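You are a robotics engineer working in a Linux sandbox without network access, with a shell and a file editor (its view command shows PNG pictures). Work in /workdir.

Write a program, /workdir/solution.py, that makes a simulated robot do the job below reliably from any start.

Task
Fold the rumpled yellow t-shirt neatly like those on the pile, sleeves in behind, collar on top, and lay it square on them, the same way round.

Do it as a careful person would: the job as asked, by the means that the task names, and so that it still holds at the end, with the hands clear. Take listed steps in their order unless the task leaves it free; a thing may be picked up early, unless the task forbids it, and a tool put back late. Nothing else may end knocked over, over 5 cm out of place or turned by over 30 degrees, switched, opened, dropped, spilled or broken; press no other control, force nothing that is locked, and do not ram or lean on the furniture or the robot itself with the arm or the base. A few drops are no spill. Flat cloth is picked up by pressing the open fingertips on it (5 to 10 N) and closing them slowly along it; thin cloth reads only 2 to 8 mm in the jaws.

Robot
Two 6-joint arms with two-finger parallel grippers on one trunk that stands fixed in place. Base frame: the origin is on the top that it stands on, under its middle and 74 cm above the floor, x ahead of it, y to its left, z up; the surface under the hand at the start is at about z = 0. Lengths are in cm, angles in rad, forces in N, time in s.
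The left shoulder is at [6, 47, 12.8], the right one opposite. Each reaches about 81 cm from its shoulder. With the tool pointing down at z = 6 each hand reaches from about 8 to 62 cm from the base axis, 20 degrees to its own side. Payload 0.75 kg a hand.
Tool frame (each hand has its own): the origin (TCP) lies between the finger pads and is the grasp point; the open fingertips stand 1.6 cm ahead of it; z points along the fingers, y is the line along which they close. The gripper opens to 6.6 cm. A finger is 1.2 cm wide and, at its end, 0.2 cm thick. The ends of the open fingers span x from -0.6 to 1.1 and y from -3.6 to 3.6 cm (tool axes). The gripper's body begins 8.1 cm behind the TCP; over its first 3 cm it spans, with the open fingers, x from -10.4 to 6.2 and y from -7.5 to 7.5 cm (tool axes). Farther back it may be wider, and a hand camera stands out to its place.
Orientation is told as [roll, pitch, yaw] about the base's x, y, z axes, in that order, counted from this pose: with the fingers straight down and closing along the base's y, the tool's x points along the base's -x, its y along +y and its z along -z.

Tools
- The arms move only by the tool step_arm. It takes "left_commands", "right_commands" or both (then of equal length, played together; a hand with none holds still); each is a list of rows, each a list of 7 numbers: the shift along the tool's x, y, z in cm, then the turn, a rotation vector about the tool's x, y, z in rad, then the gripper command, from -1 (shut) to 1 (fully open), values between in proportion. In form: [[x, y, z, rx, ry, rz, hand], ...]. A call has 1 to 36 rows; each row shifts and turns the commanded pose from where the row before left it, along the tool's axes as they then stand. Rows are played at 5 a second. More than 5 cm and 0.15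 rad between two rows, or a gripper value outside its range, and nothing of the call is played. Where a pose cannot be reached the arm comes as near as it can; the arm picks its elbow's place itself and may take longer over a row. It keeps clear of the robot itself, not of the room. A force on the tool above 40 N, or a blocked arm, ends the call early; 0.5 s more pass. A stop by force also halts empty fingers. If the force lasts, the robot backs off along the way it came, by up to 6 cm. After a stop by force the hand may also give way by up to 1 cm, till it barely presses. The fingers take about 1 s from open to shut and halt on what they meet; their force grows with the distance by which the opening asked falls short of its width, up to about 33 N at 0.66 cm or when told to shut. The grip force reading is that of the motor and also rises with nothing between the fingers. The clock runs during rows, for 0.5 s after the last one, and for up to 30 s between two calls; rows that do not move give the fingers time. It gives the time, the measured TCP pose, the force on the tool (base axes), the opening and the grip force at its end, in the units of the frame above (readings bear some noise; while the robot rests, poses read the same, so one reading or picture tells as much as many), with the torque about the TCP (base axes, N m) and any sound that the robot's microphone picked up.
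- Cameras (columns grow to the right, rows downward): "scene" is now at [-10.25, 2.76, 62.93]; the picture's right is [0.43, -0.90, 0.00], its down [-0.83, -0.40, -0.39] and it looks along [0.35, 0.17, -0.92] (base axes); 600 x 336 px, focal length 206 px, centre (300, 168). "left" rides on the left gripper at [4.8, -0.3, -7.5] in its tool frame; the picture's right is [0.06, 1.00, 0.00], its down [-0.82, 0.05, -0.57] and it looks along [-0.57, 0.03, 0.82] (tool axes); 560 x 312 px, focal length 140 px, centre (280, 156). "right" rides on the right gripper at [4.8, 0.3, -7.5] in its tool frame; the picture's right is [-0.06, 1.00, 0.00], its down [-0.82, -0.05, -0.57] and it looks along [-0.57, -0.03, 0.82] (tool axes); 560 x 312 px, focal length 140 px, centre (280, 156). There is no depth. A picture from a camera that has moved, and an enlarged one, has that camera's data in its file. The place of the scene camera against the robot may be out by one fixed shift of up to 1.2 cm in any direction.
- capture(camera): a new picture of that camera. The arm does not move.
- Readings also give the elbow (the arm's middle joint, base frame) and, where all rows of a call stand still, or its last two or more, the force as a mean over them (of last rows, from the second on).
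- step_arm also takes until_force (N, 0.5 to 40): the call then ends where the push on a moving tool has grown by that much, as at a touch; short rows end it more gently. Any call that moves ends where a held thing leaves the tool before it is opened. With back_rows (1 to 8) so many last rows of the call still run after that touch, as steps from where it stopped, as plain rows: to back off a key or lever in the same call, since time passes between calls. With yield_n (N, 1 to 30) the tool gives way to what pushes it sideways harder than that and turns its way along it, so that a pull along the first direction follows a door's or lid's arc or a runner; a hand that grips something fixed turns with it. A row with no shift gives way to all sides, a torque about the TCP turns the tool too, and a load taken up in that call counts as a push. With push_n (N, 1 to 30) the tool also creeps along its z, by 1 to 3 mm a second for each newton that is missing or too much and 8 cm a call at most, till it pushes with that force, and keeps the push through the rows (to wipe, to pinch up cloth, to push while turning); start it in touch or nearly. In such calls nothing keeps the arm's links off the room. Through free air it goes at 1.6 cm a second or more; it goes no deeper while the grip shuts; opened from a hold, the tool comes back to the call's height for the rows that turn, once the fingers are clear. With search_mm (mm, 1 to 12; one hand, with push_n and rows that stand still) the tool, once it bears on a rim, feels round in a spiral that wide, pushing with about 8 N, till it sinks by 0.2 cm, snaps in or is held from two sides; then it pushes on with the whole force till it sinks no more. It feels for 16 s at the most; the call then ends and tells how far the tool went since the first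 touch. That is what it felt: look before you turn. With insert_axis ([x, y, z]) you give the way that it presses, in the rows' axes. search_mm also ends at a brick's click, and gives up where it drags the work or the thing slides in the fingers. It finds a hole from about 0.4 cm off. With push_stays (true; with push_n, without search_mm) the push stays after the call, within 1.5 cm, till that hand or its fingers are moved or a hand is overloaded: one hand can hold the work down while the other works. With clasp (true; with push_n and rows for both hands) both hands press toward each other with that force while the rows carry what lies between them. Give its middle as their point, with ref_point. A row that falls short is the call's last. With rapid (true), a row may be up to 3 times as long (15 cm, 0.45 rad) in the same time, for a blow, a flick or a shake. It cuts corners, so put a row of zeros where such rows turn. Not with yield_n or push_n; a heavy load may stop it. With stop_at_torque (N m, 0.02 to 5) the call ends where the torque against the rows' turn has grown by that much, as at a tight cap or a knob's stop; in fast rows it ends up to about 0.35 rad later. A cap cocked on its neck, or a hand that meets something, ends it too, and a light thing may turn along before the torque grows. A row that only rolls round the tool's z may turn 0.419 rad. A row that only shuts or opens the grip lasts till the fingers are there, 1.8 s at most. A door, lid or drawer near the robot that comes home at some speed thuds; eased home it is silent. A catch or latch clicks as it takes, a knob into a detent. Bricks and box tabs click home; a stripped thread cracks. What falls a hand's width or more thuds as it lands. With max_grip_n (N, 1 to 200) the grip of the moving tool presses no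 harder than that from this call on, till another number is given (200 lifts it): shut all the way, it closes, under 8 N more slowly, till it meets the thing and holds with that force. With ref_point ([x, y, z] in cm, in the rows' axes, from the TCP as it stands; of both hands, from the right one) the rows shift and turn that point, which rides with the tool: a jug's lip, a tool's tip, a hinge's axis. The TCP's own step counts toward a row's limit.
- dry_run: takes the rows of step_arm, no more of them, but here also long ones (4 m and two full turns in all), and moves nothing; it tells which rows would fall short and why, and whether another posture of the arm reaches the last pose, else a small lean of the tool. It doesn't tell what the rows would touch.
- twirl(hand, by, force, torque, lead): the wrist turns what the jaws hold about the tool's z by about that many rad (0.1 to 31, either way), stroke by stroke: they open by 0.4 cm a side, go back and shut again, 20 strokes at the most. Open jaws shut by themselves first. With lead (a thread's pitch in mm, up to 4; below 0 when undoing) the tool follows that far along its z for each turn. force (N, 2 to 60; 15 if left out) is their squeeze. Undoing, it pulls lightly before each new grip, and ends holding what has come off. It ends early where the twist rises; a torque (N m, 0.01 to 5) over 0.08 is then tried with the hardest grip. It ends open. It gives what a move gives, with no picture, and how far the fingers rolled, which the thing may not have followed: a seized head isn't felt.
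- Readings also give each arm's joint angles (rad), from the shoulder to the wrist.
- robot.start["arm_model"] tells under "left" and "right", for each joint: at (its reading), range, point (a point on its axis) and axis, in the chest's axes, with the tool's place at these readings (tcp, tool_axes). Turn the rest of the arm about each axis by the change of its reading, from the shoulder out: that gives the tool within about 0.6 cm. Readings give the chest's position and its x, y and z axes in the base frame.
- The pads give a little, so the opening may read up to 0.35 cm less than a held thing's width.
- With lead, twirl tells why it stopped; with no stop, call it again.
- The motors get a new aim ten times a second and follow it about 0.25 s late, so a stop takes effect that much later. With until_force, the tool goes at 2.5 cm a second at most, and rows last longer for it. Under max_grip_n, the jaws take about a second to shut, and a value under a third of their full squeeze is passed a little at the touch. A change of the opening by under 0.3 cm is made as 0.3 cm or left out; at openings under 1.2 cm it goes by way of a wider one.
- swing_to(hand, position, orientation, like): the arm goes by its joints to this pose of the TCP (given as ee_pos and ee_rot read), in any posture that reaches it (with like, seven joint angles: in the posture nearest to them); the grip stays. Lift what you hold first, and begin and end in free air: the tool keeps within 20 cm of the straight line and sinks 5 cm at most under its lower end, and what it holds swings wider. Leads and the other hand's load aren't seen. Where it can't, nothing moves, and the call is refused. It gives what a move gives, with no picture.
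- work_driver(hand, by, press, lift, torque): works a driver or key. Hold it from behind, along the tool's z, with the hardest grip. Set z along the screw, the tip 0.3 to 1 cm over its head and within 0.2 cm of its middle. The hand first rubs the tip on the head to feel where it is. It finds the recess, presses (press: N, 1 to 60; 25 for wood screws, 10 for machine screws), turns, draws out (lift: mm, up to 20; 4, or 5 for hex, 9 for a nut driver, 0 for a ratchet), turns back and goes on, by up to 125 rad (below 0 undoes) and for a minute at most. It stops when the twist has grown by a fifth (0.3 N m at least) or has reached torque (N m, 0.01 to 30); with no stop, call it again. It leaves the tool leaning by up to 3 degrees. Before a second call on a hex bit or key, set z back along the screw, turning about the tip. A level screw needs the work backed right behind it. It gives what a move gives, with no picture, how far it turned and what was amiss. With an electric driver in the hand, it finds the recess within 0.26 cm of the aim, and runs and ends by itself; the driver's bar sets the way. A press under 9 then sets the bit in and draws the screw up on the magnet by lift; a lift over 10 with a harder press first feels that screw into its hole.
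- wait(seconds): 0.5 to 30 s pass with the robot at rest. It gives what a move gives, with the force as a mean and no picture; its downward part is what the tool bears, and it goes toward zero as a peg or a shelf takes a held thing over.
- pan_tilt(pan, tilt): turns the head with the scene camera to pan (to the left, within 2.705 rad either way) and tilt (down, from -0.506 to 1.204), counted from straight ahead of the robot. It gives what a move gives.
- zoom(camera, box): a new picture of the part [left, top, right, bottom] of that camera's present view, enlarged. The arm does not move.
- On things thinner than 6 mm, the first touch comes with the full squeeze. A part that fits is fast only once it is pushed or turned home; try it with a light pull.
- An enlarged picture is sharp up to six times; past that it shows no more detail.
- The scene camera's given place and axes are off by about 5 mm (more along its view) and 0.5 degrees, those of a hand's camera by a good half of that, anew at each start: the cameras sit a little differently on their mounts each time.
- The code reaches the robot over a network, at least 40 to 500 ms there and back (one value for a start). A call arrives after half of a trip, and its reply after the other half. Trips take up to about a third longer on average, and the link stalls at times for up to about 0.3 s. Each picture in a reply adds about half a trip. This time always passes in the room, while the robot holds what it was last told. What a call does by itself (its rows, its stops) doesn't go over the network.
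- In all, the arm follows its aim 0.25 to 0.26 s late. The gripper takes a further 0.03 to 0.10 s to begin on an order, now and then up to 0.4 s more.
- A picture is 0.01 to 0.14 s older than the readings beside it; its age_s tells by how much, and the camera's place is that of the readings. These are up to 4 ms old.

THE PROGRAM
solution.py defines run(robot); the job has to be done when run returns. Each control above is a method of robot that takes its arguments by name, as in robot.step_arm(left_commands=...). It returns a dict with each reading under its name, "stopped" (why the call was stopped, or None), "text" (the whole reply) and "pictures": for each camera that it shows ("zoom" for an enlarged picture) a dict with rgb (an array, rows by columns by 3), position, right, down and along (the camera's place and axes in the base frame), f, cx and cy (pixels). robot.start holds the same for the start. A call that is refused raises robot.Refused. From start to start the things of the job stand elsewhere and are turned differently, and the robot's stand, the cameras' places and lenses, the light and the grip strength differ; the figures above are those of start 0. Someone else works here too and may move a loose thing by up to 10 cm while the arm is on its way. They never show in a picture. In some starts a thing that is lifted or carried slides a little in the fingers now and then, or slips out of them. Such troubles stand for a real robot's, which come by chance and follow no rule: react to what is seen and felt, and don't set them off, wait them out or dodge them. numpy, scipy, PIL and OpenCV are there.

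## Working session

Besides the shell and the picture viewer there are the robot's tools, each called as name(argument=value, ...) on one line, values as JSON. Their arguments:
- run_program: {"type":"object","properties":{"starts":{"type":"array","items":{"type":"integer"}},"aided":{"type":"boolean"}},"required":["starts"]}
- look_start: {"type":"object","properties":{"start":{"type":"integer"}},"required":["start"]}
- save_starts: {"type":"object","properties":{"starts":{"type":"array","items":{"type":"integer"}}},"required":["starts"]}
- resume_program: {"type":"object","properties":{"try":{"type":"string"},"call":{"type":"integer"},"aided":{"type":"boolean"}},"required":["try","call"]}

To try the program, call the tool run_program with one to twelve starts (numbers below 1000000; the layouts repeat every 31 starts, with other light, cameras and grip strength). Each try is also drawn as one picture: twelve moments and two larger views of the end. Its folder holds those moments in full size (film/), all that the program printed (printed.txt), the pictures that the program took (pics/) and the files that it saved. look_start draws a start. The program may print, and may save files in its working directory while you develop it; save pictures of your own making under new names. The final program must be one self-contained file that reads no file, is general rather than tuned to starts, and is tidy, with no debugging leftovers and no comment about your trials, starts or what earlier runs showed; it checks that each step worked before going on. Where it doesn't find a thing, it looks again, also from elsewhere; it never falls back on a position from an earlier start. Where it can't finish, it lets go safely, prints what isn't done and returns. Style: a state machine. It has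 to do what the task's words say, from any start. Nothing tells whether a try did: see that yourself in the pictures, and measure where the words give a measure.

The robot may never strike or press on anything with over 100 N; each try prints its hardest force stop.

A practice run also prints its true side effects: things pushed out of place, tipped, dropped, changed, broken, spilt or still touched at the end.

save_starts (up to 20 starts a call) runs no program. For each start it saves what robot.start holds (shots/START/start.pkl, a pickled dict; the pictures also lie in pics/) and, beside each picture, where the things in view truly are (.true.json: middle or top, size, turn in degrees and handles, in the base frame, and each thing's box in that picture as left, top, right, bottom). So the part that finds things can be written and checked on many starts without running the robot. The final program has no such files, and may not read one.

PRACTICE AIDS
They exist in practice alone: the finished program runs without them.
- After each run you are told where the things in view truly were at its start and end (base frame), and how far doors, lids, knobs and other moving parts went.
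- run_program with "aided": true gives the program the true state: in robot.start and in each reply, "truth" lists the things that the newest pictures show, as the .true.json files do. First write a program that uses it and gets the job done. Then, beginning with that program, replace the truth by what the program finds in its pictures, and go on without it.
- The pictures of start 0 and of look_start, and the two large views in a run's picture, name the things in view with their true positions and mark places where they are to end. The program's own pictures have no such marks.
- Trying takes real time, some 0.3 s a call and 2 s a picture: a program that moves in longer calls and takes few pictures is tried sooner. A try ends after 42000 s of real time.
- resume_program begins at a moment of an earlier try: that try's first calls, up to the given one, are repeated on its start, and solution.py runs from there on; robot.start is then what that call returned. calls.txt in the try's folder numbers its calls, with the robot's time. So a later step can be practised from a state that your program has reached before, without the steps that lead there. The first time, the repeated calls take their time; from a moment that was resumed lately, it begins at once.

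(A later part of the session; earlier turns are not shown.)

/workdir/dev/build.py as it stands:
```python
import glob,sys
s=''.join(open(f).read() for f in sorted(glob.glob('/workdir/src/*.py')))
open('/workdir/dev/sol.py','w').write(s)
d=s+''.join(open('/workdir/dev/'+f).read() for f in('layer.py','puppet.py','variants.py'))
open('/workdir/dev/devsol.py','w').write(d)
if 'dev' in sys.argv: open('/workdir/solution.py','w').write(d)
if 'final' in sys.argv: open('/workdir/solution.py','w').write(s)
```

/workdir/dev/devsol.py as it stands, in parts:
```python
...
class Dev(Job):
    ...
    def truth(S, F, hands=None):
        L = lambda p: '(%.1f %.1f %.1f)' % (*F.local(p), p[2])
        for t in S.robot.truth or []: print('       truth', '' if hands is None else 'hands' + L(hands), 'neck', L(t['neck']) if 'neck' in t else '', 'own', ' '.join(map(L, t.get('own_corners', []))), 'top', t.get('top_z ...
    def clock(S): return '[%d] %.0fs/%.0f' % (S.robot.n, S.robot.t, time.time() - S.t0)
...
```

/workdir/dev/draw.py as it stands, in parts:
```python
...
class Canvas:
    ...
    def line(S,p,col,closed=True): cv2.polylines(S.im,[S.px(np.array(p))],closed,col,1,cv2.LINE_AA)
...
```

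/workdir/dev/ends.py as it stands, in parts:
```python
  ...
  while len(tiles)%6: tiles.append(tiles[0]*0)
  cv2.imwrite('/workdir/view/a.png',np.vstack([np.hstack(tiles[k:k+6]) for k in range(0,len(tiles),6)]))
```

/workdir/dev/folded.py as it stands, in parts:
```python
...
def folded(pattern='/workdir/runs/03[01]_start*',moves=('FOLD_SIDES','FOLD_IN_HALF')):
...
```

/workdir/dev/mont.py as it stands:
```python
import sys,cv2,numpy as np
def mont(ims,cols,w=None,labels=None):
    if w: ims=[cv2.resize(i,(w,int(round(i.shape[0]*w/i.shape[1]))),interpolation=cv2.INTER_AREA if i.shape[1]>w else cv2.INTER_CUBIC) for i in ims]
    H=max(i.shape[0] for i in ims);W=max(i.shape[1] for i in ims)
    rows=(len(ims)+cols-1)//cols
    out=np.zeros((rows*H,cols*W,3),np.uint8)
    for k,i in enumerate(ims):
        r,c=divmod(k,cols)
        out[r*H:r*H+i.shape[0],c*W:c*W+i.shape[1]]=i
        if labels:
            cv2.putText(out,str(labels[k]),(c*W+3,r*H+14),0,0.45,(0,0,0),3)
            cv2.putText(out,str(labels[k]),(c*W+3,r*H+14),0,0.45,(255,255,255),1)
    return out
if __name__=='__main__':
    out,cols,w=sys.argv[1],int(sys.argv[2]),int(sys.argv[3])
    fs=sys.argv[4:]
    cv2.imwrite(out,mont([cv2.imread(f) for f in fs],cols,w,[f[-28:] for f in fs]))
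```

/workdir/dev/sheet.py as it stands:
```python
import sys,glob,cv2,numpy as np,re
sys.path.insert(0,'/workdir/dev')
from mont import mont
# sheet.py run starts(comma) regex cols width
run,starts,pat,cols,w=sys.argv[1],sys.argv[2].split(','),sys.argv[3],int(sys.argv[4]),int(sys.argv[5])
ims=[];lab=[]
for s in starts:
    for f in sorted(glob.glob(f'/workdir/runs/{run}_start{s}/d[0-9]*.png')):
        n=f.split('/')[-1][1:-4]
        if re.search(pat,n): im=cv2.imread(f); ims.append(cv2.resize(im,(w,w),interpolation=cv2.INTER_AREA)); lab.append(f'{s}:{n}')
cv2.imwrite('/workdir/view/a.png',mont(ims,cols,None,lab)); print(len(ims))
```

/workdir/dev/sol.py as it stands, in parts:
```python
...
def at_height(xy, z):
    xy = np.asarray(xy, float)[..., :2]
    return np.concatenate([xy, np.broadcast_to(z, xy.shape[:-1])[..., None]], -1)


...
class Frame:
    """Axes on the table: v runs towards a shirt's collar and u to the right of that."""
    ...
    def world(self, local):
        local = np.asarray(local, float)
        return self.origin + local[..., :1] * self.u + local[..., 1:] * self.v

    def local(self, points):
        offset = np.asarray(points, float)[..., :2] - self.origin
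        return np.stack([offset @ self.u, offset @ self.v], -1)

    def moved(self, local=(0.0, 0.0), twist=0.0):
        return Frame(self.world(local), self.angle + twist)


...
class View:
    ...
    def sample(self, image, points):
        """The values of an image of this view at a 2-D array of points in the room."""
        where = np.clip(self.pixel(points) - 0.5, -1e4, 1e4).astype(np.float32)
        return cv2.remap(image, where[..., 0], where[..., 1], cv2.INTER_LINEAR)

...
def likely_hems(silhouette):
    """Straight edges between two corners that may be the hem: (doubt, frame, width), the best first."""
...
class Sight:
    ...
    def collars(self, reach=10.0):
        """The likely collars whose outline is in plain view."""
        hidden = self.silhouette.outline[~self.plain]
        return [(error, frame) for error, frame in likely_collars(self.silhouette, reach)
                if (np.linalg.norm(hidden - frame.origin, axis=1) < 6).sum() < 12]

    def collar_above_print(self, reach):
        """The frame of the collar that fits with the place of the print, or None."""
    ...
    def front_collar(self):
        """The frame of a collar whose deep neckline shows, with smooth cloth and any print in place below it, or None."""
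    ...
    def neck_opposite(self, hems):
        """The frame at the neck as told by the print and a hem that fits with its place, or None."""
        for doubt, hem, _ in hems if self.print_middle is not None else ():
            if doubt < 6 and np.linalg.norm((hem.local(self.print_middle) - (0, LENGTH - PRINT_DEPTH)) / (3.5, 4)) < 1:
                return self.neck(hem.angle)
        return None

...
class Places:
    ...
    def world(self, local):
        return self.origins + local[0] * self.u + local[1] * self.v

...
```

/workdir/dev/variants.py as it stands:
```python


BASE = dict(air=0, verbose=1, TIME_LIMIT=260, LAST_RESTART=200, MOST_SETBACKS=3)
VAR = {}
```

```bash
cd /workdir; cat dev/past.py dev/folded.py; cat dev/puppet.py | head -120; cat dev/ed.py
```

```text
import sys,glob,json,re,cv2,numpy as np; sys.path.insert(0,'/workdir/dev')
from sol import *
def pic(f):
    d=json.load(open(f[:-4]+'.json')); d['rgb']=cv2.imread(f)[...,::-1].copy(); return d
class Replay:
    def __init__(S,scene,zoom): S.s,S.z=scene,zoom
    def capture(S,camera): return dict(pictures=dict(scene=pic(S.s)))
    def zoom(S,camera,box): return dict(pictures=dict(zoom=pic(S.z)))
def looks(run):
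    """yields (call, state dict or None, eyes, sight) for each scene+zoom pair"""
    st={int(l.split(' ',1)[0]):eval(l.split(' ',1)[1]) for l in open(run+'/states.txt')}
    fs=sorted(glob.glob(run+'/pics/*.png')); e=Eyes(None); e.correction=np.array(next(iter(st.values()))['correction']); keys=sorted(st); out=[]
    pairs=[(a,b) for a,b in zip(fs,fs[1:]) if a.endswith('scene.png') and b.endswith('zoom.png') and int(a.split('/')[-1][:3])>=11]
    for a,b in pairs:
        e.robot=Replay(a,b); e.capture()
        if e.pile is None: e.find_pile(); e.table=Table(e.overview)
        yield int(a.split('/')[-1][:3]),e,e.find_shirt()
import sys; sys.path.insert(0,'/workdir/dev')
from past import *
def folded(pattern='/workdir/runs/03[01]_start*',moves=('FOLD_SIDES','FOLD_IN_HALF')):
  for run in sorted(glob.glob(pattern)):
    st={int(l.split(' ',1)[0]):eval(l.split(' ',1)[1]) for l in open(run+'/states.txt')}
    tr={int(l.split(' ',1)[0]):json.loads(l.split(' ',1)[1]) for l in open(run+'/truth.txt')} if glob.glob(run+'/truth.txt') else {}
    fs=[f for f in sorted(glob.glob(run+'/pics/*.png'),key=lambda f:int(f.split('/')[-1].split('_')[0])) if not f.split('/')[-1].startswith('000')]
    calls=[l.split() for l in open(run+'/calls.txt') if re.match(r'\d+ ',l)]
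    shots=[int(c[0]) for c in calls if c[-1] in('capture','zoom')]; F=dict(zip(shots,fs))
    e=Eyes(None); e.correction=np.array(next(iter(st.values()))['correction'])
    for n,d in st.items():
        if n not in F or n-1 not in F or 'state' in d: continue
        if e.pile is not None and d['last_move'] not in moves: continue
        e.robot=Replay(F[n-1],F[n]); e.capture(); e.find_pile()
        if e.table is None: e.table=Table(e.overview)
        if d['last_move'] in moves:
            T=[t for t in tr.get(n,[]) if t['name']=='yellow t-shirt']
            yield run.split('/')[-1].replace('start',''),n,d,e,e.find_shirt({'FOLD_SIDES':.8,'FOLD_IN_HALF':1.4}.get(d['last_move'],.5)),(T[0] if T else {})


class Puppet:
    """Paints a make-believe shirt into the pictures and lifts low poses clear of the real one."""
    def __init__(S, r, air, V):
        S.r = r; S.air = air; S.V = V; S.Refused = r.Refused; S.shape = None; S.mark = None; S.cmd = {}; S.shut = {}; S.start = S.fix(dict(r.start)); S.heap = None
        for s in SIDES: S.sync(s, S.start)
    def up(S, p): return p + UP * 9 * np.clip(1 - p[2] / 25, 0, 1) * S.air
    def down(S, p): return p - UP * 9 * np.clip(1 - (p[2] - 9) / 16, 0, 1) * S.air
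    def axes(S, o, s): return Rotation.from_euler('xyz', o[s + '_ee_rot']).as_matrix() @ TOOL_DOWN
    def sync(S, s, o): S.cmd[s] = np.array(o[s + '_ee_pos'], float), S.axes(o, s)
    def fix(S, o):
        for s in SIDES:
            if s + '_ee_pos' in o: o[s + '_ee_pos'] = S.down(np.array(o[s + '_ee_pos'], float)).tolist()
            if S.shut.get(s) and s + '_grip_width' in o: o[s + '_grip_width'] = 1.2
        return o
    def pan_tilt(S, **k): return S.fix(S.r.pan_tilt(**k))
    def wait(S, **k):
        o = S.fix(S.r.wait(**k))
        for s in SIDES: S.sync(s, o)
        return o
    def swing_to(S, **k):
        o = S.fix(S.r.swing_to(**k)); S.cmd[k['hand']] = np.array(k['position']), Rotation.from_euler('xyz', k['orientation']).as_matrix() @ TOOL_DOWN; return o
    def step_arm(S, **k):
        for s in SIDES:
            rows = []
            for r in k.get(s + '_commands', []):
                p, R = S.cmd[s]; q = p + R @ r[:3]; d = R.T @ (S.up(q) - S.up(p)); rows.append([*d.tolist(), *r[3:]]); S.cmd[s] = q, R @ turn(r[3:6]); S.shut[s] = r[6] == -1
            if rows: k[s + '_commands'] = rows
        return S.fix(S.r.step_arm(**k))
    def paint(S, p):
        p = dict(p); v = View(p); im = v.rgb.copy()
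        if S.shape is not None:
            m = widened(yellow(im) & ~v.covered_by(S.pile.corners(1.2)), 9) & ~v.covered_by(S.pile.corners(1.2)); ring = widened(m, 15) & ~m & ~v.covered_by(S.pile.corners(1.2))
            if m.any(): im[widened(m, 9) & ~v.covered_by(S.pile.corners(1.2))] = np.median(im[ring], 0)
            for poly in S.shape: cv2.fillPoly(im, [np.round(16 * (v.pixel(at_height(poly, .5)) - .5)).astype(np.int32)], (220, 170, 50), cv2.LINE_AA, 4)
            off = S.table.top.distance(v.on_plane(np.stack(np.indices(im.shape[:2])[::-1], -1) + .5, .5 * UP, UP)) > 0.2; im[off] = v.rgb[off]
            for ring in PRINT_RIMS.reshape(9, 12, 2) if S.mark is not None else (): cv2.fillPoly(im, [np.round(16 * (v.pixel(at_height(Frame(S.mark, S.ang).world(ring), .5)) - .5)).astype(np.int32)], (200, 60, 120), cv2.LINE_AA, 4)
        p['rgb'] = im; return p
    def capture(S, **k): o = S.fix(S.r.capture(**k)); o['pictures'] = {c: S.paint(p) for c, p in o['pictures'].items()}; return o
    def zoom(S, **k): o = S.fix(S.r.zoom(**k)); o['pictures'] = {c: S.paint(p) for c, p in o['pictures'].items()}; return o
    def planned(S, job, best): S.pile = job.eyes.pile; S.table = job.eyes.table
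    def trail(S, side, F, cuff): S.first = side; S.cuff = cuff; S.mark = None; k = .78 if cuff < 0 and S.pile.frame.v[0] < 0 else 1; S.shape = [F.world(np.array([(-1, 0), (1, 0), (7, -25), (5, -41), (0, -45), (-7, -30)]) * k)]
    def after(S, st, job):
        G = job.laid_in; S.ang = G.angle if G else 0; O = resampled(OUTLINE, .4)
        if st is State.SHAKE_OUT:
            e = {s: job.plan.legs[-1][s][-1][0][:2] for s in SIDES}; a, b = e[S.first], e[OTHER[S.first]]; back = unit(job.plan.legs[-1][S.first][0][0][:2] - a)
            g = 1 if np.cross(at_height(b - a, 0), at_height(back, 0))[2] > 0 else -1; c, h = np.array([-23. * g, -12]), np.array([13.5 * g, -41.5])
            F = Frame((0, 0), heading(b - a) - heading(Frame((0, 0), 0).world(h - c))); F = Frame((a + b) / 2 - F.world((c + h) / 2), F.angle); W = F.world(O); d = (W - a) @ back
            S.shape = [W - np.minimum(d, 0)[:, None] * back, W - (np.maximum(d, 0) + 2 * np.minimum(d, 0))[:, None] * back]; S.flip = g == S.cuff; S.mark = None if S.flip else F.world((0, -12))
        elif st in (State.LAY_BY_SHOULDERS, State.LAY_BY_HEM):
            if st is State.LAY_BY_SHOULDERS and (S.flip or S.V.get('hem')): O[:, 1] = np.minimum(O[:, 1], -4)
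            S.shape = [G.world(O)]; S.mark = G.world((0, -14.6))
        elif st is State.FOLD_SIDES:
            for w in (1, -1): O[:, 0] = w * np.minimum(w * O[:, 0], 9.3 + O[:, 1] / 20)
            S.shape = [G.world(O)]; S.mark = G.world((0, -14.6))
        elif st is State.FOLD_IN_HALF:
            O[:, 0] = np.clip(O[:, 0], -9.2, 9.2); O[:, 1] = np.maximum(O[:, 1], -21.5); G = G.moved((0, -HALF_FOLD_TRAVEL)); S.shape = [G.world(O)]; S.mark = G.world((0, -14.6))
        elif st is State.SHIFT_PACKET:
            (s, w), = job.plan.legs[0].items(); d = (w[-1][0] - job.plan.starts[s][0])[:2]; S.shape = [S.shape[0] + d]; S.mark = S.mark + d
        elif st in (State.LAY_ON_PILE,): S.shape = []; S.mark = None
import os
P=lambda p: os.path.join('/workdir',p)
def sub(path,a,b,cnt=1):
    s=open(P(path)).read(); assert a in s,(path,a); open(P(path),'w').write(s.replace(a,b,cnt))
def between(path,a,b,new):
    s=open(P(path)).read(); i=s.index(a); j=s.index(b,i) if b else len(s); open(P(path),'w').write(s[:i]+new+s[j:])
```

```bash
cd /workdir; cat > /tmp/sh.py <<'EOF'
import sys; sys.path.insert(0,'/workdir/dev')
from folded import *
tiles=[]
for name,n,d,e,s,T in folded('/workdir/runs/03[012]_start*',('SHAKE_OUT',)):
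    if s is None: continue
    F=Frame(d['laid_in'][:2],d['laid_in'][2]); hs=likely_hems(s.silhouette)
    c=s.collar_above_print(10); how='print'
    if c is None: c=s.front_collar(); how='front'
    if c is None: c=s.neck_opposite(hs); how='opp'
    cs=s.collars()
    if c is None and cs: c=cs[0][1]; how='outline%.2f'%cs[0][0]
    nk=F.local(T['neck']).round() if 'neck' in T else None
    print(name,n,'area %.0f'%s.silhouette.area,how,c and F.local(c.origin).round(),'true',nk,'hems',[(round(h[0],1),F.local(h[1].origin).round().tolist()) for h in hs[:2] if h[0]<15],flush=True)
EOF
python dev/build.py >/dev/null; time python /tmp/sh.py
```

```text
030_12 36 area 935 front [ 18. -18.] true [ 18. -18.] hems [(10.9, [8.0, -22.0]), (11.8, [-14.0, -14.0])]
030_35 42 area 1010 front [ 17. -19.] true [ 17. -18.] hems [(13.0, [-15.0, -17.0])]
030_36 37 area 928 front [ 17. -17.] true [ 17. -16.] hems [(13.7, [-15.0, -14.0])]
030_40 37 area 986 front [ 17. -17.] true [ 17. -18.] hems [(9.7, [-15.0, -14.0])]
030_45 36 area 874 front [ 16. -17.] true [ 16. -16.] hems []
030_46 37 area 983 front [ 17. -19.] true [ 17. -19.] hems [(10.8, [-15.0, -15.0])]
030_50 37 area 930 front [ 19. -18.] true [ 19. -17.] hems [(12.2, [-13.0, -14.0]), (13.4, [9.0, -22.0])]
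030_55 36 area 965 front [ 17. -17.] true [ 16. -17.] hems [(9.2, [-15.0, -13.0]), (9.9, [-16.0, -15.0])]
030_56 37 area 973 front [ 17. -19.] true [ 17. -18.] hems [(11.3, [-15.0, -15.0])]
030_57 37 area 966 front [ 16. -21.] true [ 17. -19.] hems [(13.4, [-16.0, -15.0])]
030_60 37 area 922 front [ 16. -19.] true [ 17. -18.] hems [(14.6, [-16.0, -15.0])]
030_74 36 area 950 front [ 18. -18.] true [ 18. -18.] hems [(10.1, [8.0, -22.0]), (11.9, [-15.0, -14.0])]
031_100 37 area 966 front [ 16. -20.] true [ 16. -19.] hems []
031_100 181 area 882 outline0.41 [2. 2.] true [-21.  -2.] hems [(4.3, [17.0, -11.0]), (11.6, [10.0, 1.0])]
031_103 51 area 561 print [-14. -12.] true [-14. -12.] hems []
031_103 146 area 466 outline0.50 [-11.   2.] true [-19.  -4.] hems []
031_103 172 area 661 outline0.35 [ 11. -12.] true [-20.  -4.] hems [(13.7, [-15.0, -12.0])]
031_103 197 area 661 outline0.29 [16. -9.] true [14. -2.] hems [(3.8, [-13.0, -13.0]), (8.9, [9.0, -12.0])]
031_106 36 area 941 front [ 17. -18.] true [ 18. -18.] hems [(13.4, [-15.0, -14.0])]
031_106 203 area 947 print [  8. -23.] true [  8. -23.] hems [(11.7, [-22.0, -14.0])]
031_109 36 area 926 front [ 18. -18.] true [ 18. -18.] hems [(12.2, [-14.0, -12.0]), (13.2, [8.0, -22.0])]
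031_111 50 area 719 front [-15. -10.] true [-15. -10.] hems [(6.8, [13.0, -12.0]), (9.4, [16.0, -10.0])]
031_111 78 area 723 front [-15. -11.] true [-15. -11.] hems [(6.6, [15.0, -12.0]), (11.5, [16.0, -13.0])]
031_111 158 area 715 print [ 19. -17.] true [ 18. -17.] hems []
031_112 37 area 927 front [ 18. -17.] true [ 18. -16.] hems [(14.9, [-15.0, -13.0]), (15.0, [8.0, -21.0])]
031_121 50 area 940 front [ 14. -20.] true [ 15. -19.] hems [(13.5, [-19.0, -11.0])]
031_123 37 area 933 front [ 16. -17.] true [ 17. -17.] hems [(3.5, [-14.0, -16.0])]
031_93 37 area 1121 outline0.38 [-18.   3.] true [-2.  1.] hems [(1.5, [4.0, -27.0]), (4.8, [20.0, -10.0])]
031_95 37 area 1025 front [ 19. -18.] true [ 19. -17.] hems [(14.1, [-14.0, -16.0])]
031_96 51 area 774 front [-21. -12.] true [-21. -11.] hems []
031_97 48 area 958 front [ 17. -19.] true [ 17. -18.] hems [(12.9, [-15.0, -16.0])]
032_125 50 area 839 front [-20. -16.] true [-20. -15.] hems []
032_126 37 area 984 front [ 18. -18.] true [ 18. -18.] hems [(10.2, [-14.0, -16.0])]
032_126 125 area 1198 opp [-1.  3.] true [ 1. -3.] hems [(3.6, [-3.0, -32.0]), (9.8, [18.0, -15.0])]
032_127 50 area 923 print [-19. -16.] true [-19. -16.] hems [(14.4, [14.0, -14.0]), (14.8, [-9.0, -21.0])]
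032_131 37 area 955 front [ 17. -18.] true [ 17. -18.] hems []
032_131 112 area 682 outline0.43 [21. -6.] true [21. -4.] hems [(13.9, [-17.0, -9.0])]
032_131 138 area 815 front [-23.  -9.] true [-20.  -8.] hems [(11.0, [12.0, -12.0])]
032_131 163 area 818 print [-22.  -8.] true [-20.  -8.] hems [(10.5, [11.0, -12.0])]
032_134 50 area 811 print [-15. -20.] true [-16. -20.] hems [(6.5, [12.0, -17.0])]
032_137 36 area 921 front [ 17. -19.] true [ 18. -18.] hems [(11.9, [-15.0, -14.0]), (12.2, [7.0, -23.0])]
032_139 37 area 965 front [ 18. -19.] true [ 18. -19.] hems [(11.7, [-15.0, -16.0])]
032_140 37 area 856 front [ 17. -17.] true [ 17. -17.] hems [(11.7, [-14.0, -12.0])]
032_146 37 area 1018 front [ 18. -19.] true [ 18. -18.] hems [(14.1, [-14.0, -18.0])]
032_146 145 area 718 outline0.35 [ 14. -15.] true [19. -6.] hems [(6.7, [-16.0, -12.0]), (14.3, [8.0, -16.0])]
032_146 171 area 810 outline0.40 [ -2. -21.] true [20. -2.] hems [(5.8, [-17.0, -12.0]), (12.2, [6.0, -19.0])]
032_149 36 area 935 front [ 19. -17.] true [ 19. -17.] hems [(11.2, [-14.0, -15.0])]
032_149 95 area 511 outline0.37 [6. 4.] true [ 5. -1.] hems []
032_149 121 area 788 outline0.17 [ 20. -11.] true [ 19. -12.] hems []
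032_152 37 area 1011 front [ 16. -19.] true [ 16. -19.] hems [(9.4, [-15.0, -16.0]), (12.3, [7.0, -24.0])]
032_152 126 area 518 front [-10.   5.] true [2. 3.] hems []
032_152 152 area 512 front [-8.  6.] true [3. 3.] hems []
032_154 36 area 893 front [ 18. -17.] true [ 17. -17.] hems [(12.5, [8.0, -22.0]), (12.6, [-15.0, -15.0])]
real	0m23.035s
user	0m22.166s
sys	0m1.425s
```

```bash
cd /workdir; cat > /tmp/sh2.py <<'EOF'
import sys; sys.path.insert(0,'/workdir/dev')
from folded import *
tiles=[]
want={('031_100',181),('031_103',172),('031_103',197),('032_131',112),('032_131',138),('032_146',145),('032_146',171),('031_111',50),('032_149',121),('032_149',95),('032_152',126),('031_103',146)}
for name,n,d,e,s,T in folded('/workdir/runs/03[12]_start1*',('SHAKE_OUT',)):
    if (name,n) not in want: continue
    F=Frame(d['laid_in'][:2],d['laid_in'][2]); hs=likely_hems(s.silhouette); G=F.moved((0,-12))
    t=(np.arange(420)+.5)/7-30; u=t[50:-50]; im=s.view.sample(s.view.rgb,at_height(G.world(np.stack(np.meshgrid(t,-u),-1)),.5))[...,::-1].copy()
    px=lambda p:(int((G.local(p)[0]+30)*7),int((30-G.local(p)[1])*7-50))
    for dbt,H,w in hs[:1]: cv2.line(im,px(H.world((-w/2,0))),px(H.world((w/2,0))),(255,0,0),1); cv2.putText(im,'%.1f'%dbt,px(H.origin),0,.5,(255,0,0),1)
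    if 'neck' in T: cv2.circle(im,px(np.array(T['neck'][:2])),4,(0,255,0),-1)
    for c in T.get('own_corners',[]): cv2.circle(im,px(np.array(c[:2])),3,(0,0,255),-1)
    cv2.putText(im,'%s %d'%(name,n),(2,14),0,.5,(255,255,255),1); tiles.append(im)
cv2.imwrite('/workdir/view/a.png',np.vstack([np.hstack(tiles[k:k+4]) for k in range(0,12,4)]))
EOF
python /tmp/sh2.py
```

```text
(no output)
```

View /workdir/view/a.png

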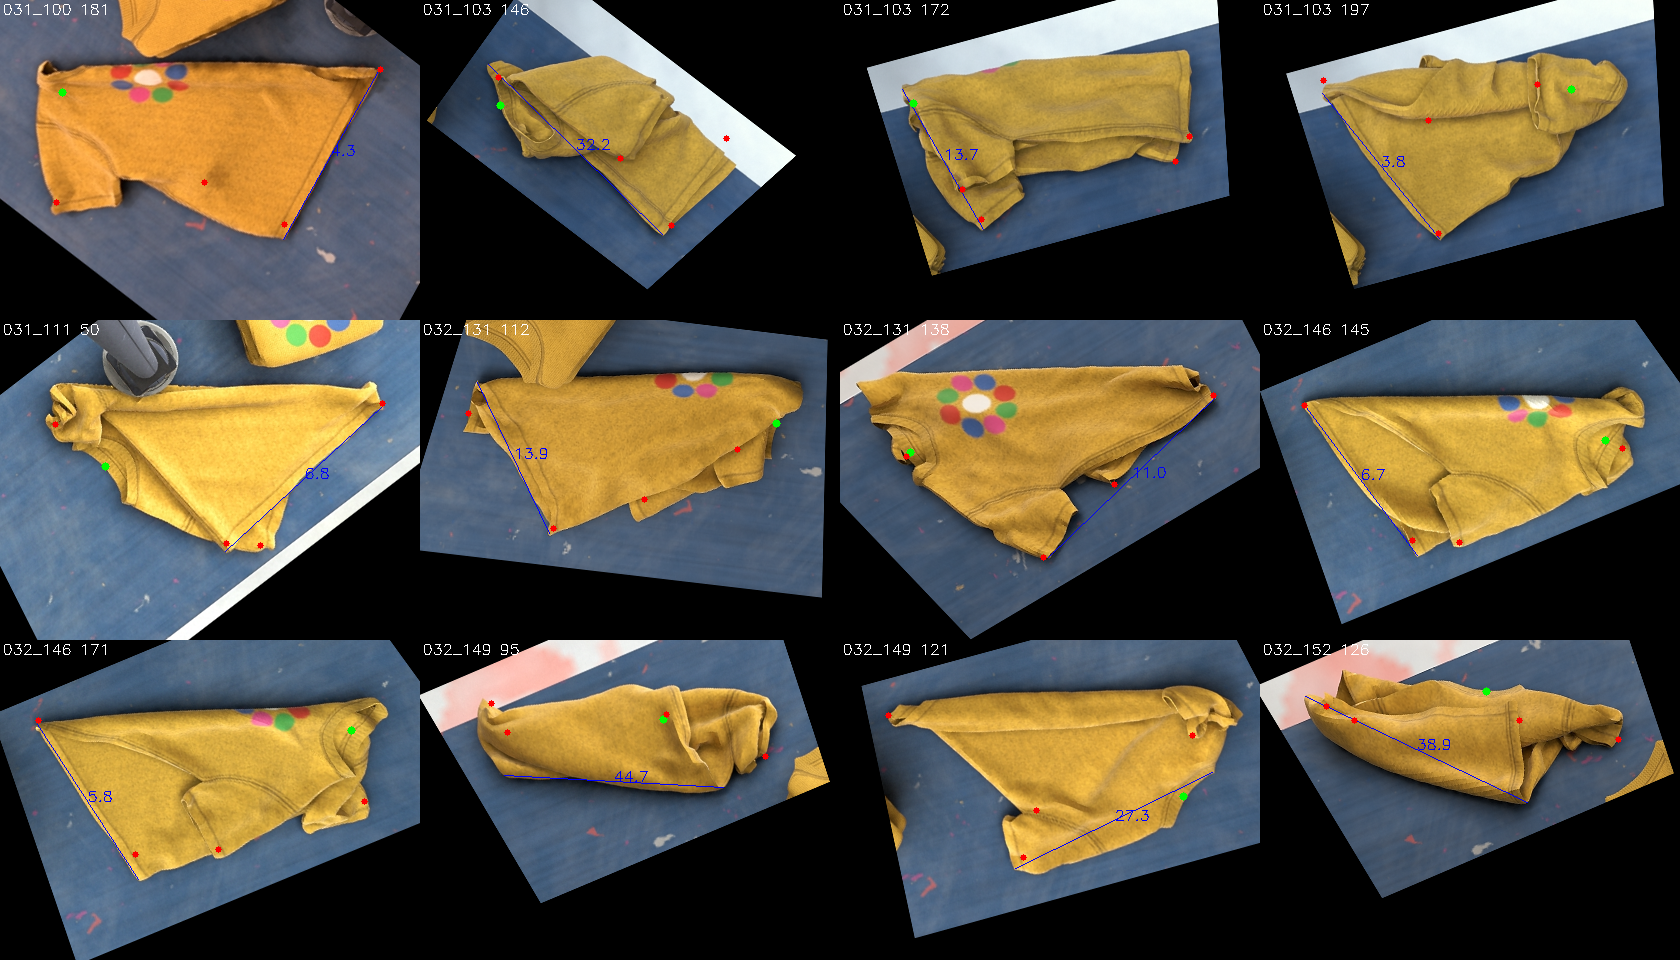

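```bash
cd /workdir; python dev/sheet.py 032 149 'look' 4 400; grep -A3 -E '^\[(121|136|152)\]' runs/032_start149/log.txt | cut -c1-260
```

```text
7
[121] 216s/6259 look area 788 print 0 collar 0.17 down hems [27.3, 28.8]
       truth  neck (0.8 -0.4 0.6) own (17.7 -40.8 0.6) (15.3 -15.8 0.2) (-6.9 -4.8 1.4) (21.7 -13.1 0.3) top 3.4 open 0.52 corners (-4.7 0.8 0.2) (-13.6 -4.2 1.2) (17.7 -40.8 0.6) (23.6 -13.5 0.9)
[121] 216s/6259 LAY_BY_SHOULDERS
   plan [16.8, 212.5] 3.6 [([31.0, 12.0], 158)] {'l': [(-19, 5), (-66, 84), (-66, 12)], 'r': [(63, 50), (5, 72), (5, 12)]} 0.3s
     press l r=22 tilt=5 z3.1 F2>z0.5 F21>z0.4 F9 e[-0.1 -0.1] W0.44>z2.5 F-4 e[-1.   0.4] W0.42 11s
     press r r=74 tilt=50 z2.7 F3>z0.4 F9>z0.4 F9 e[-0.2  0.2] W0.29>z0.6 F-4 e[-0.8 -0.7] W0.29 11s
--
[136] 246s/6810 look area 1060 print 36 collar 0.38 up hems [3.8]
       truth  neck (-9.7 -14.9 0.6) own (11.7 -29.4 0.2) (17.7 -4.0 0.2) (-16.6 -7.4 0.1) (-8.5 -29.9 2.8) top 4.4 open 0.69 corners (18.4 -1.9 0.3) (-15.4 -0.5 3.2) (-15.7 -30.0 2.6) (15.1 -27.2 1.7)
[136] 246s/6810 LAY_BY_SHOULDERS
   plan [21.7, 28.3] 6.7 [([31.0, 12.0], 158)] {'l': [(-46, 5), (29, 84), (29, 12)], 'r': [(72, 50), (117, 72), (117, 12)]} 0.5s
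     press l r=48 tilt=5 z2.6 F3>z0.5 F12>z0.4 F11 e[-0.3 -0.3] W0.31>z1.2 F-4 e[-1.   0.3] W0.29 13s
     press r r=74 tilt=50 z2.7 F2>z0.9 F9>z0.9 F9 e[-0.2  0.3] W0.36>z1.2 F-3 e[-0.2 -1. ] W0.34 13s
--
[152] 279s/7395 look area 1057 print 22 collar 0.39 down hems [0.9, 3.2]
       truth  neck (-3.4 -32.9 3.8) own (14.9 -1.3 1.3) (-12.3 -2.1 0.2) (-5.6 -31.2 0.1) (17.1 -32.3 1.5) top 4.8 open 0.7 corners (16.0 -1.5 0.6) (-14.3 -1.6 0.2) (-14.5 -31.9 0.8) (18.6 -32.7 1.3)
[152] 279s/7395 GIVE_UP
Not done: the shirt does not lie neatly folded on the pile.
FINISHED [159] 291s/7418 setbacks 1
```

View /workdir/view/a.png

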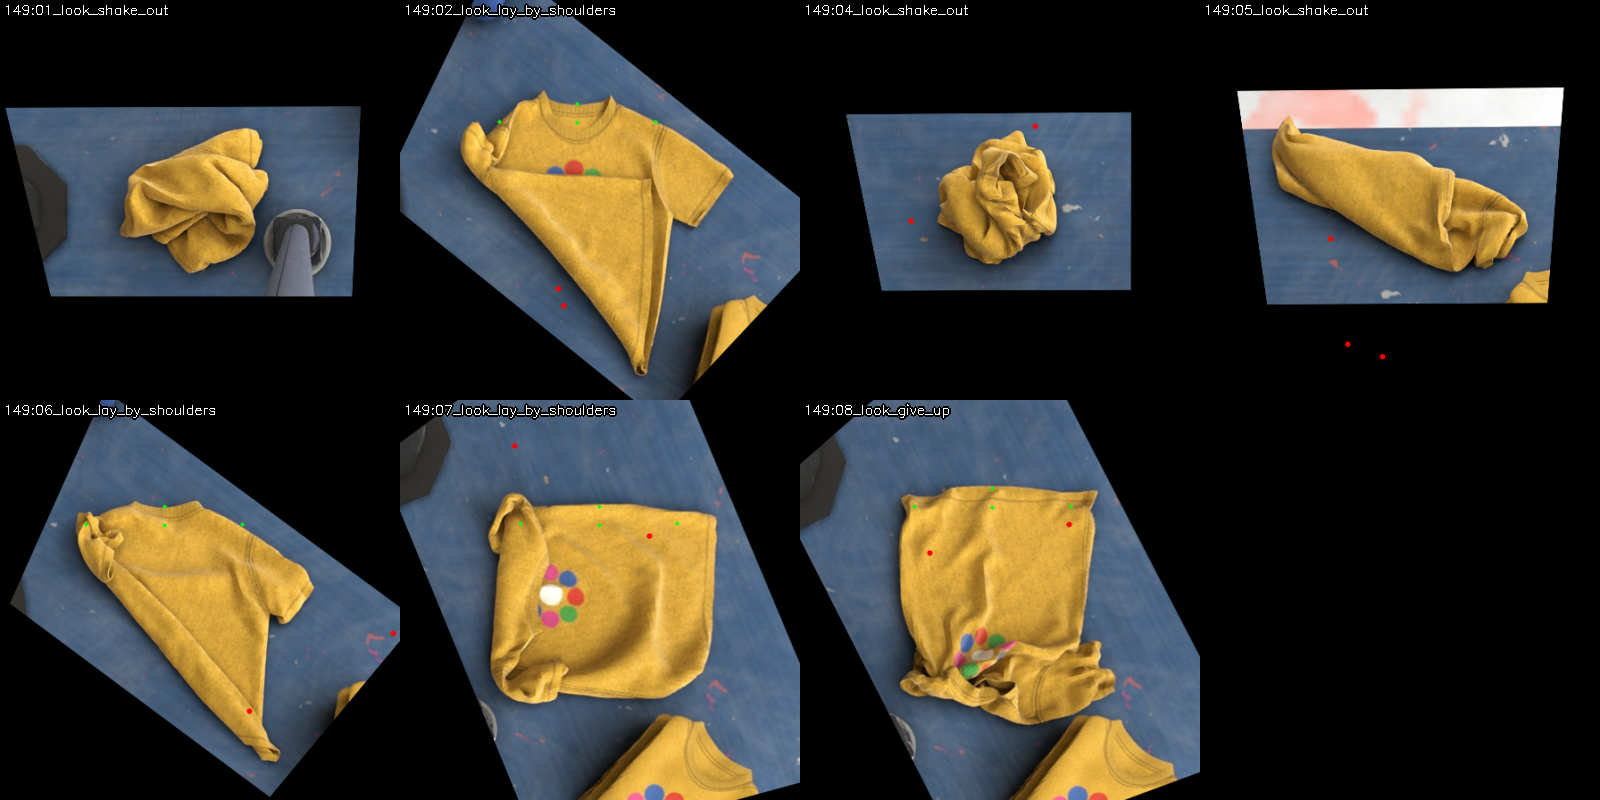

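```bash
cd /workdir; python dev/ends.py; grep -h -A1 'END pile' -B1 runs/032_start*/log.txt | grep END | cut -c1-200; sed -n 1,75p src/a_geometry.py
```

```text
030_12 like 0.0343 neck [1. 8.] from print [ 0.  13.5] da -0.1 [0.9  0.82] print [ 1.  -5.5] warp 0.25
030_35 like 0.0327 neck [0.8 8.9] from print [-0.2 12.8] da 0.1 [0.9  0.72] print [ 1.1 -3.8] warp 0.23
030_36 like 0.0348 neck [1.  9.3] from print [-0.  13.5] da 0.0 [0.9  0.92] print [ 1.  -4.2] warp 0.19
030_40 like 0.0321 neck [-1.7  9.3] from print [-2.2 12.8] da 0.1 [0.9  0.72] print [ 0.6 -3.4] warp 0.39
030_45 like 0.0331 neck [2.5 9.8] from print [ 2.5 13. ] da 0.1 [0.9  0.72] print [ 0.  -3.2] warp 0.12
030_46 like 0.0385 neck [-1.9  8.8] from print [-2.5 13.8] da 0.3 [0.9  0.92] print [ 0.6 -5. ] warp 0.20
030_50 like 0.0396 neck [1.1 8.6] from print [ 1.5 13. ] da -0.1 [0.9  0.72] print [-0.4 -4.4] warp 0.13
030_55 like 0.0400 neck [ 1.1 10.3] from print [ 0.  13.2] da -0.1 [1.   0.72] print [ 1.1 -3. ] warp 0.14
030_57 like 0.0400 neck [0.1 9.3] from print [ 0.7 12.8] da 0.0 [0.9  0.72] print [-0.6 -3.4] warp 0.26
030_60 like 0.0374 neck [1.7 9.6] from print [ 1. 13.] da 0.0 [0.9  0.72] print [ 0.7 -3.4] warp 0.15
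030_74 like 0.0318 neck [-1.2  9.1] from print [-0.5 15.5] da 0.0 [0.9  0.72] print [-0.7 -6.4] warp 0.30
031_106 like 0.0297 neck [ 0.6 11.9] from print [ 0.7 12.5] da 0.2 [0.9  0.72] print [-0.1 -0.6] warp 0.26
031_109 like 0.0218 neck [-4.   7.1] from print [-1.7 12.8] da 0.0 [0.9  1.02] print [-2.2 -5.7] warp 0.21
031_111 no print
031_112 like 0.0379 neck [0.5 9.6] from print [ 1.5 13. ] da 0.1 [0.9  0.72] print [-1.  -3.4] warp 0.15
031_123 like 0.0314 neck [ 2.7 11.1] from print [ 0.2 13.5] da 0.1 [0.9  1.12] print [ 2.4 -2.4] warp 0.18
031_93 like 0.0324 neck [-0.1 10.6] from print [ 0.  13.2] da 0.0 [1.   0.72] print [-0.1 -2.7] warp 0.15
031_95 like 0.0376 neck [ 1.1 10.6] from print [-0.8 13.8] da -0.2 [1.07 0.82] print [ 1.8 -3.2] warp 0.15
031_97 like 0.0379 neck [-2.  10.6] from print [-1.7 13. ] da 0.2 [1.   0.82] print [-0.2 -2.4] warp 0.15
032_125 like 0.0400 neck [-1.8 12. ] from print [-2.8 14.3] da 0.1 [1.   1.02] print [ 1.  -2.3] warp 0.26
032_127 like 0.0394 neck [3.4 9. ] from print [ 2.2 12.3] da -0.3 [0.9  0.72] print [ 1.2 -3.2] warp 0.28
032_134 no print
032_137 like 0.0313 neck [-1.7 11.6] from print [ 1.  14.5] da -0.2 [0.9  0.82] print [-2.7 -2.9] warp 0.20
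032_139 like 0.0363 neck [0.2 9.9] from print [-0.8 12.8] da -0.1 [1.   0.72] print [ 1.  -2.9] warp 0.16
032_140 like 0.0282 neck [-1.1  9.3] from print [-1.  13.5] da 0.0 [1.07 0.72] print [-0.1 -4.2] warp 0.20
032_154 like 0.0400 neck [0.6 9.6] from print [-0.8 13.5] da 0.1 [0.9  0.82] print [ 1.3 -3.9] warp 0.21
   END pile [11.12, 21.96, -2.86] State.DONE [0.72, 0.48, 0.33, 0.52, 0.54]
   END pile [13.02, 23.19, 3.12] State.GIVE_UP [0.79, 0.59, 0.09, 0.94, 1.2]
   END pile [28.2, -32.83, 0.58] State.GIVE_UP [0.56, 1.36, 0.04, 0.88, 0.87]
   END pile [13.39, -22.62, 0.04] State.DONE [0.44, 0.48, 0.06, 0.06, 0.3]
   END pile [28.44, -31.92, -0.34] State.DONE [0.56, 0.07, 0.55, 0.13, 0.3]
   END pile [20.37, -18.46, -0.51] State.DONE [0.58, 0.65, 0.42, 0.37, 0.19]
import contextlib
import enum
import functools
import itertools
import math
import re

import cv2
import numpy as np
from scipy.optimize import least_squares
from scipy.spatial.transform import Rotation

SIDES = ("left", "right")
OTHER = {"left": "right", "right": "left"}
SIGN = {"left": 1.0, "right": -1.0}
UP = np.array([0.0, 0.0, 1.0])
QUARTER = math.pi / 2

# The robot (cm, rad).
SHOULDER = {side: np.array([6.0, 47.0 * SIGN[side], 12.8]) for side in SIDES}
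UPPER_ARM, FOREARM, HAND = 30.6, 30.0, 21.6
WRIST_REACH, WRIST_BEND, LEAST_DROOP, STOOP = 59.0, 2.08, 0.2, 1.2
TOOL_DOWN = np.diag([-1.0, 1.0, -1.0])
FULL_OPENING = 6.6
FINGERTIP = np.array([0.25, 0.0, 1.6])
GRIPPER_HULL = np.array(
    [[6.2, 0, -7], [2.5, 7.5, -8.1], [2.5, -7.5, -8.1], [-2.5, 7.5, -8.1], [-2.5, -7.5, -8.1],
     [2.5, 0, -8.1], [2, 4, -4], [2, -4, -4], [-10.4, 2.5, -8.1], [-10.4, -2.5, -8.1],
     [-13, 0, -12], [4, 0, -14], [4, 4, -20], [4, -4, -20]]) - FINGERTIP
POST_FOOT, POST_TOP = np.array([1.0, 0.0, 0.0]), np.array([-16.0, 0.0, 52.0])
HEAD, HEAD_RADIUS = np.array([-14.0, 0.0, 61.0]), 9.0
POST_RADIUS, POST_GAP, POST_FOOT_RADIUS, ARM_FOOT_RADIUS = 2.5, 3.2, 5.0, 10.7


class Setback(Exception):
    """A step did not work; the job looks again and goes on from what it sees."""


class OutOfReach(Setback):
    """The hands cannot do a step where the shirt lies."""


# ---------------------------------------------------------------- geometry

def unit(vector):
    vector = np.asarray(vector, float)
    return vector / (np.linalg.norm(vector, axis=-1, keepdims=True) + 1e-9)


def shortened(vector, length):
    return vector * min(1.0, length / (np.linalg.norm(vector) + 1e-9))


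def heading(vector):
    return math.atan2(vector[1], vector[0])


def direction(angle):
    return np.stack([np.cos(angle), np.sin(angle)], -1)


def wrapped(angle, period=2 * math.pi):
    return (angle + period / 2) % period - period / 2


def at_height(xy, z):
    xy = np.asarray(xy, float)[..., :2]
    return np.concatenate([xy, np.broadcast_to(z, xy.shape[:-1])[..., None]], -1)


def turn(rotation_vector):
    return Rotation.from_rotvec(rotation_vector).as_matrix()


def turn_between(start, end):
```

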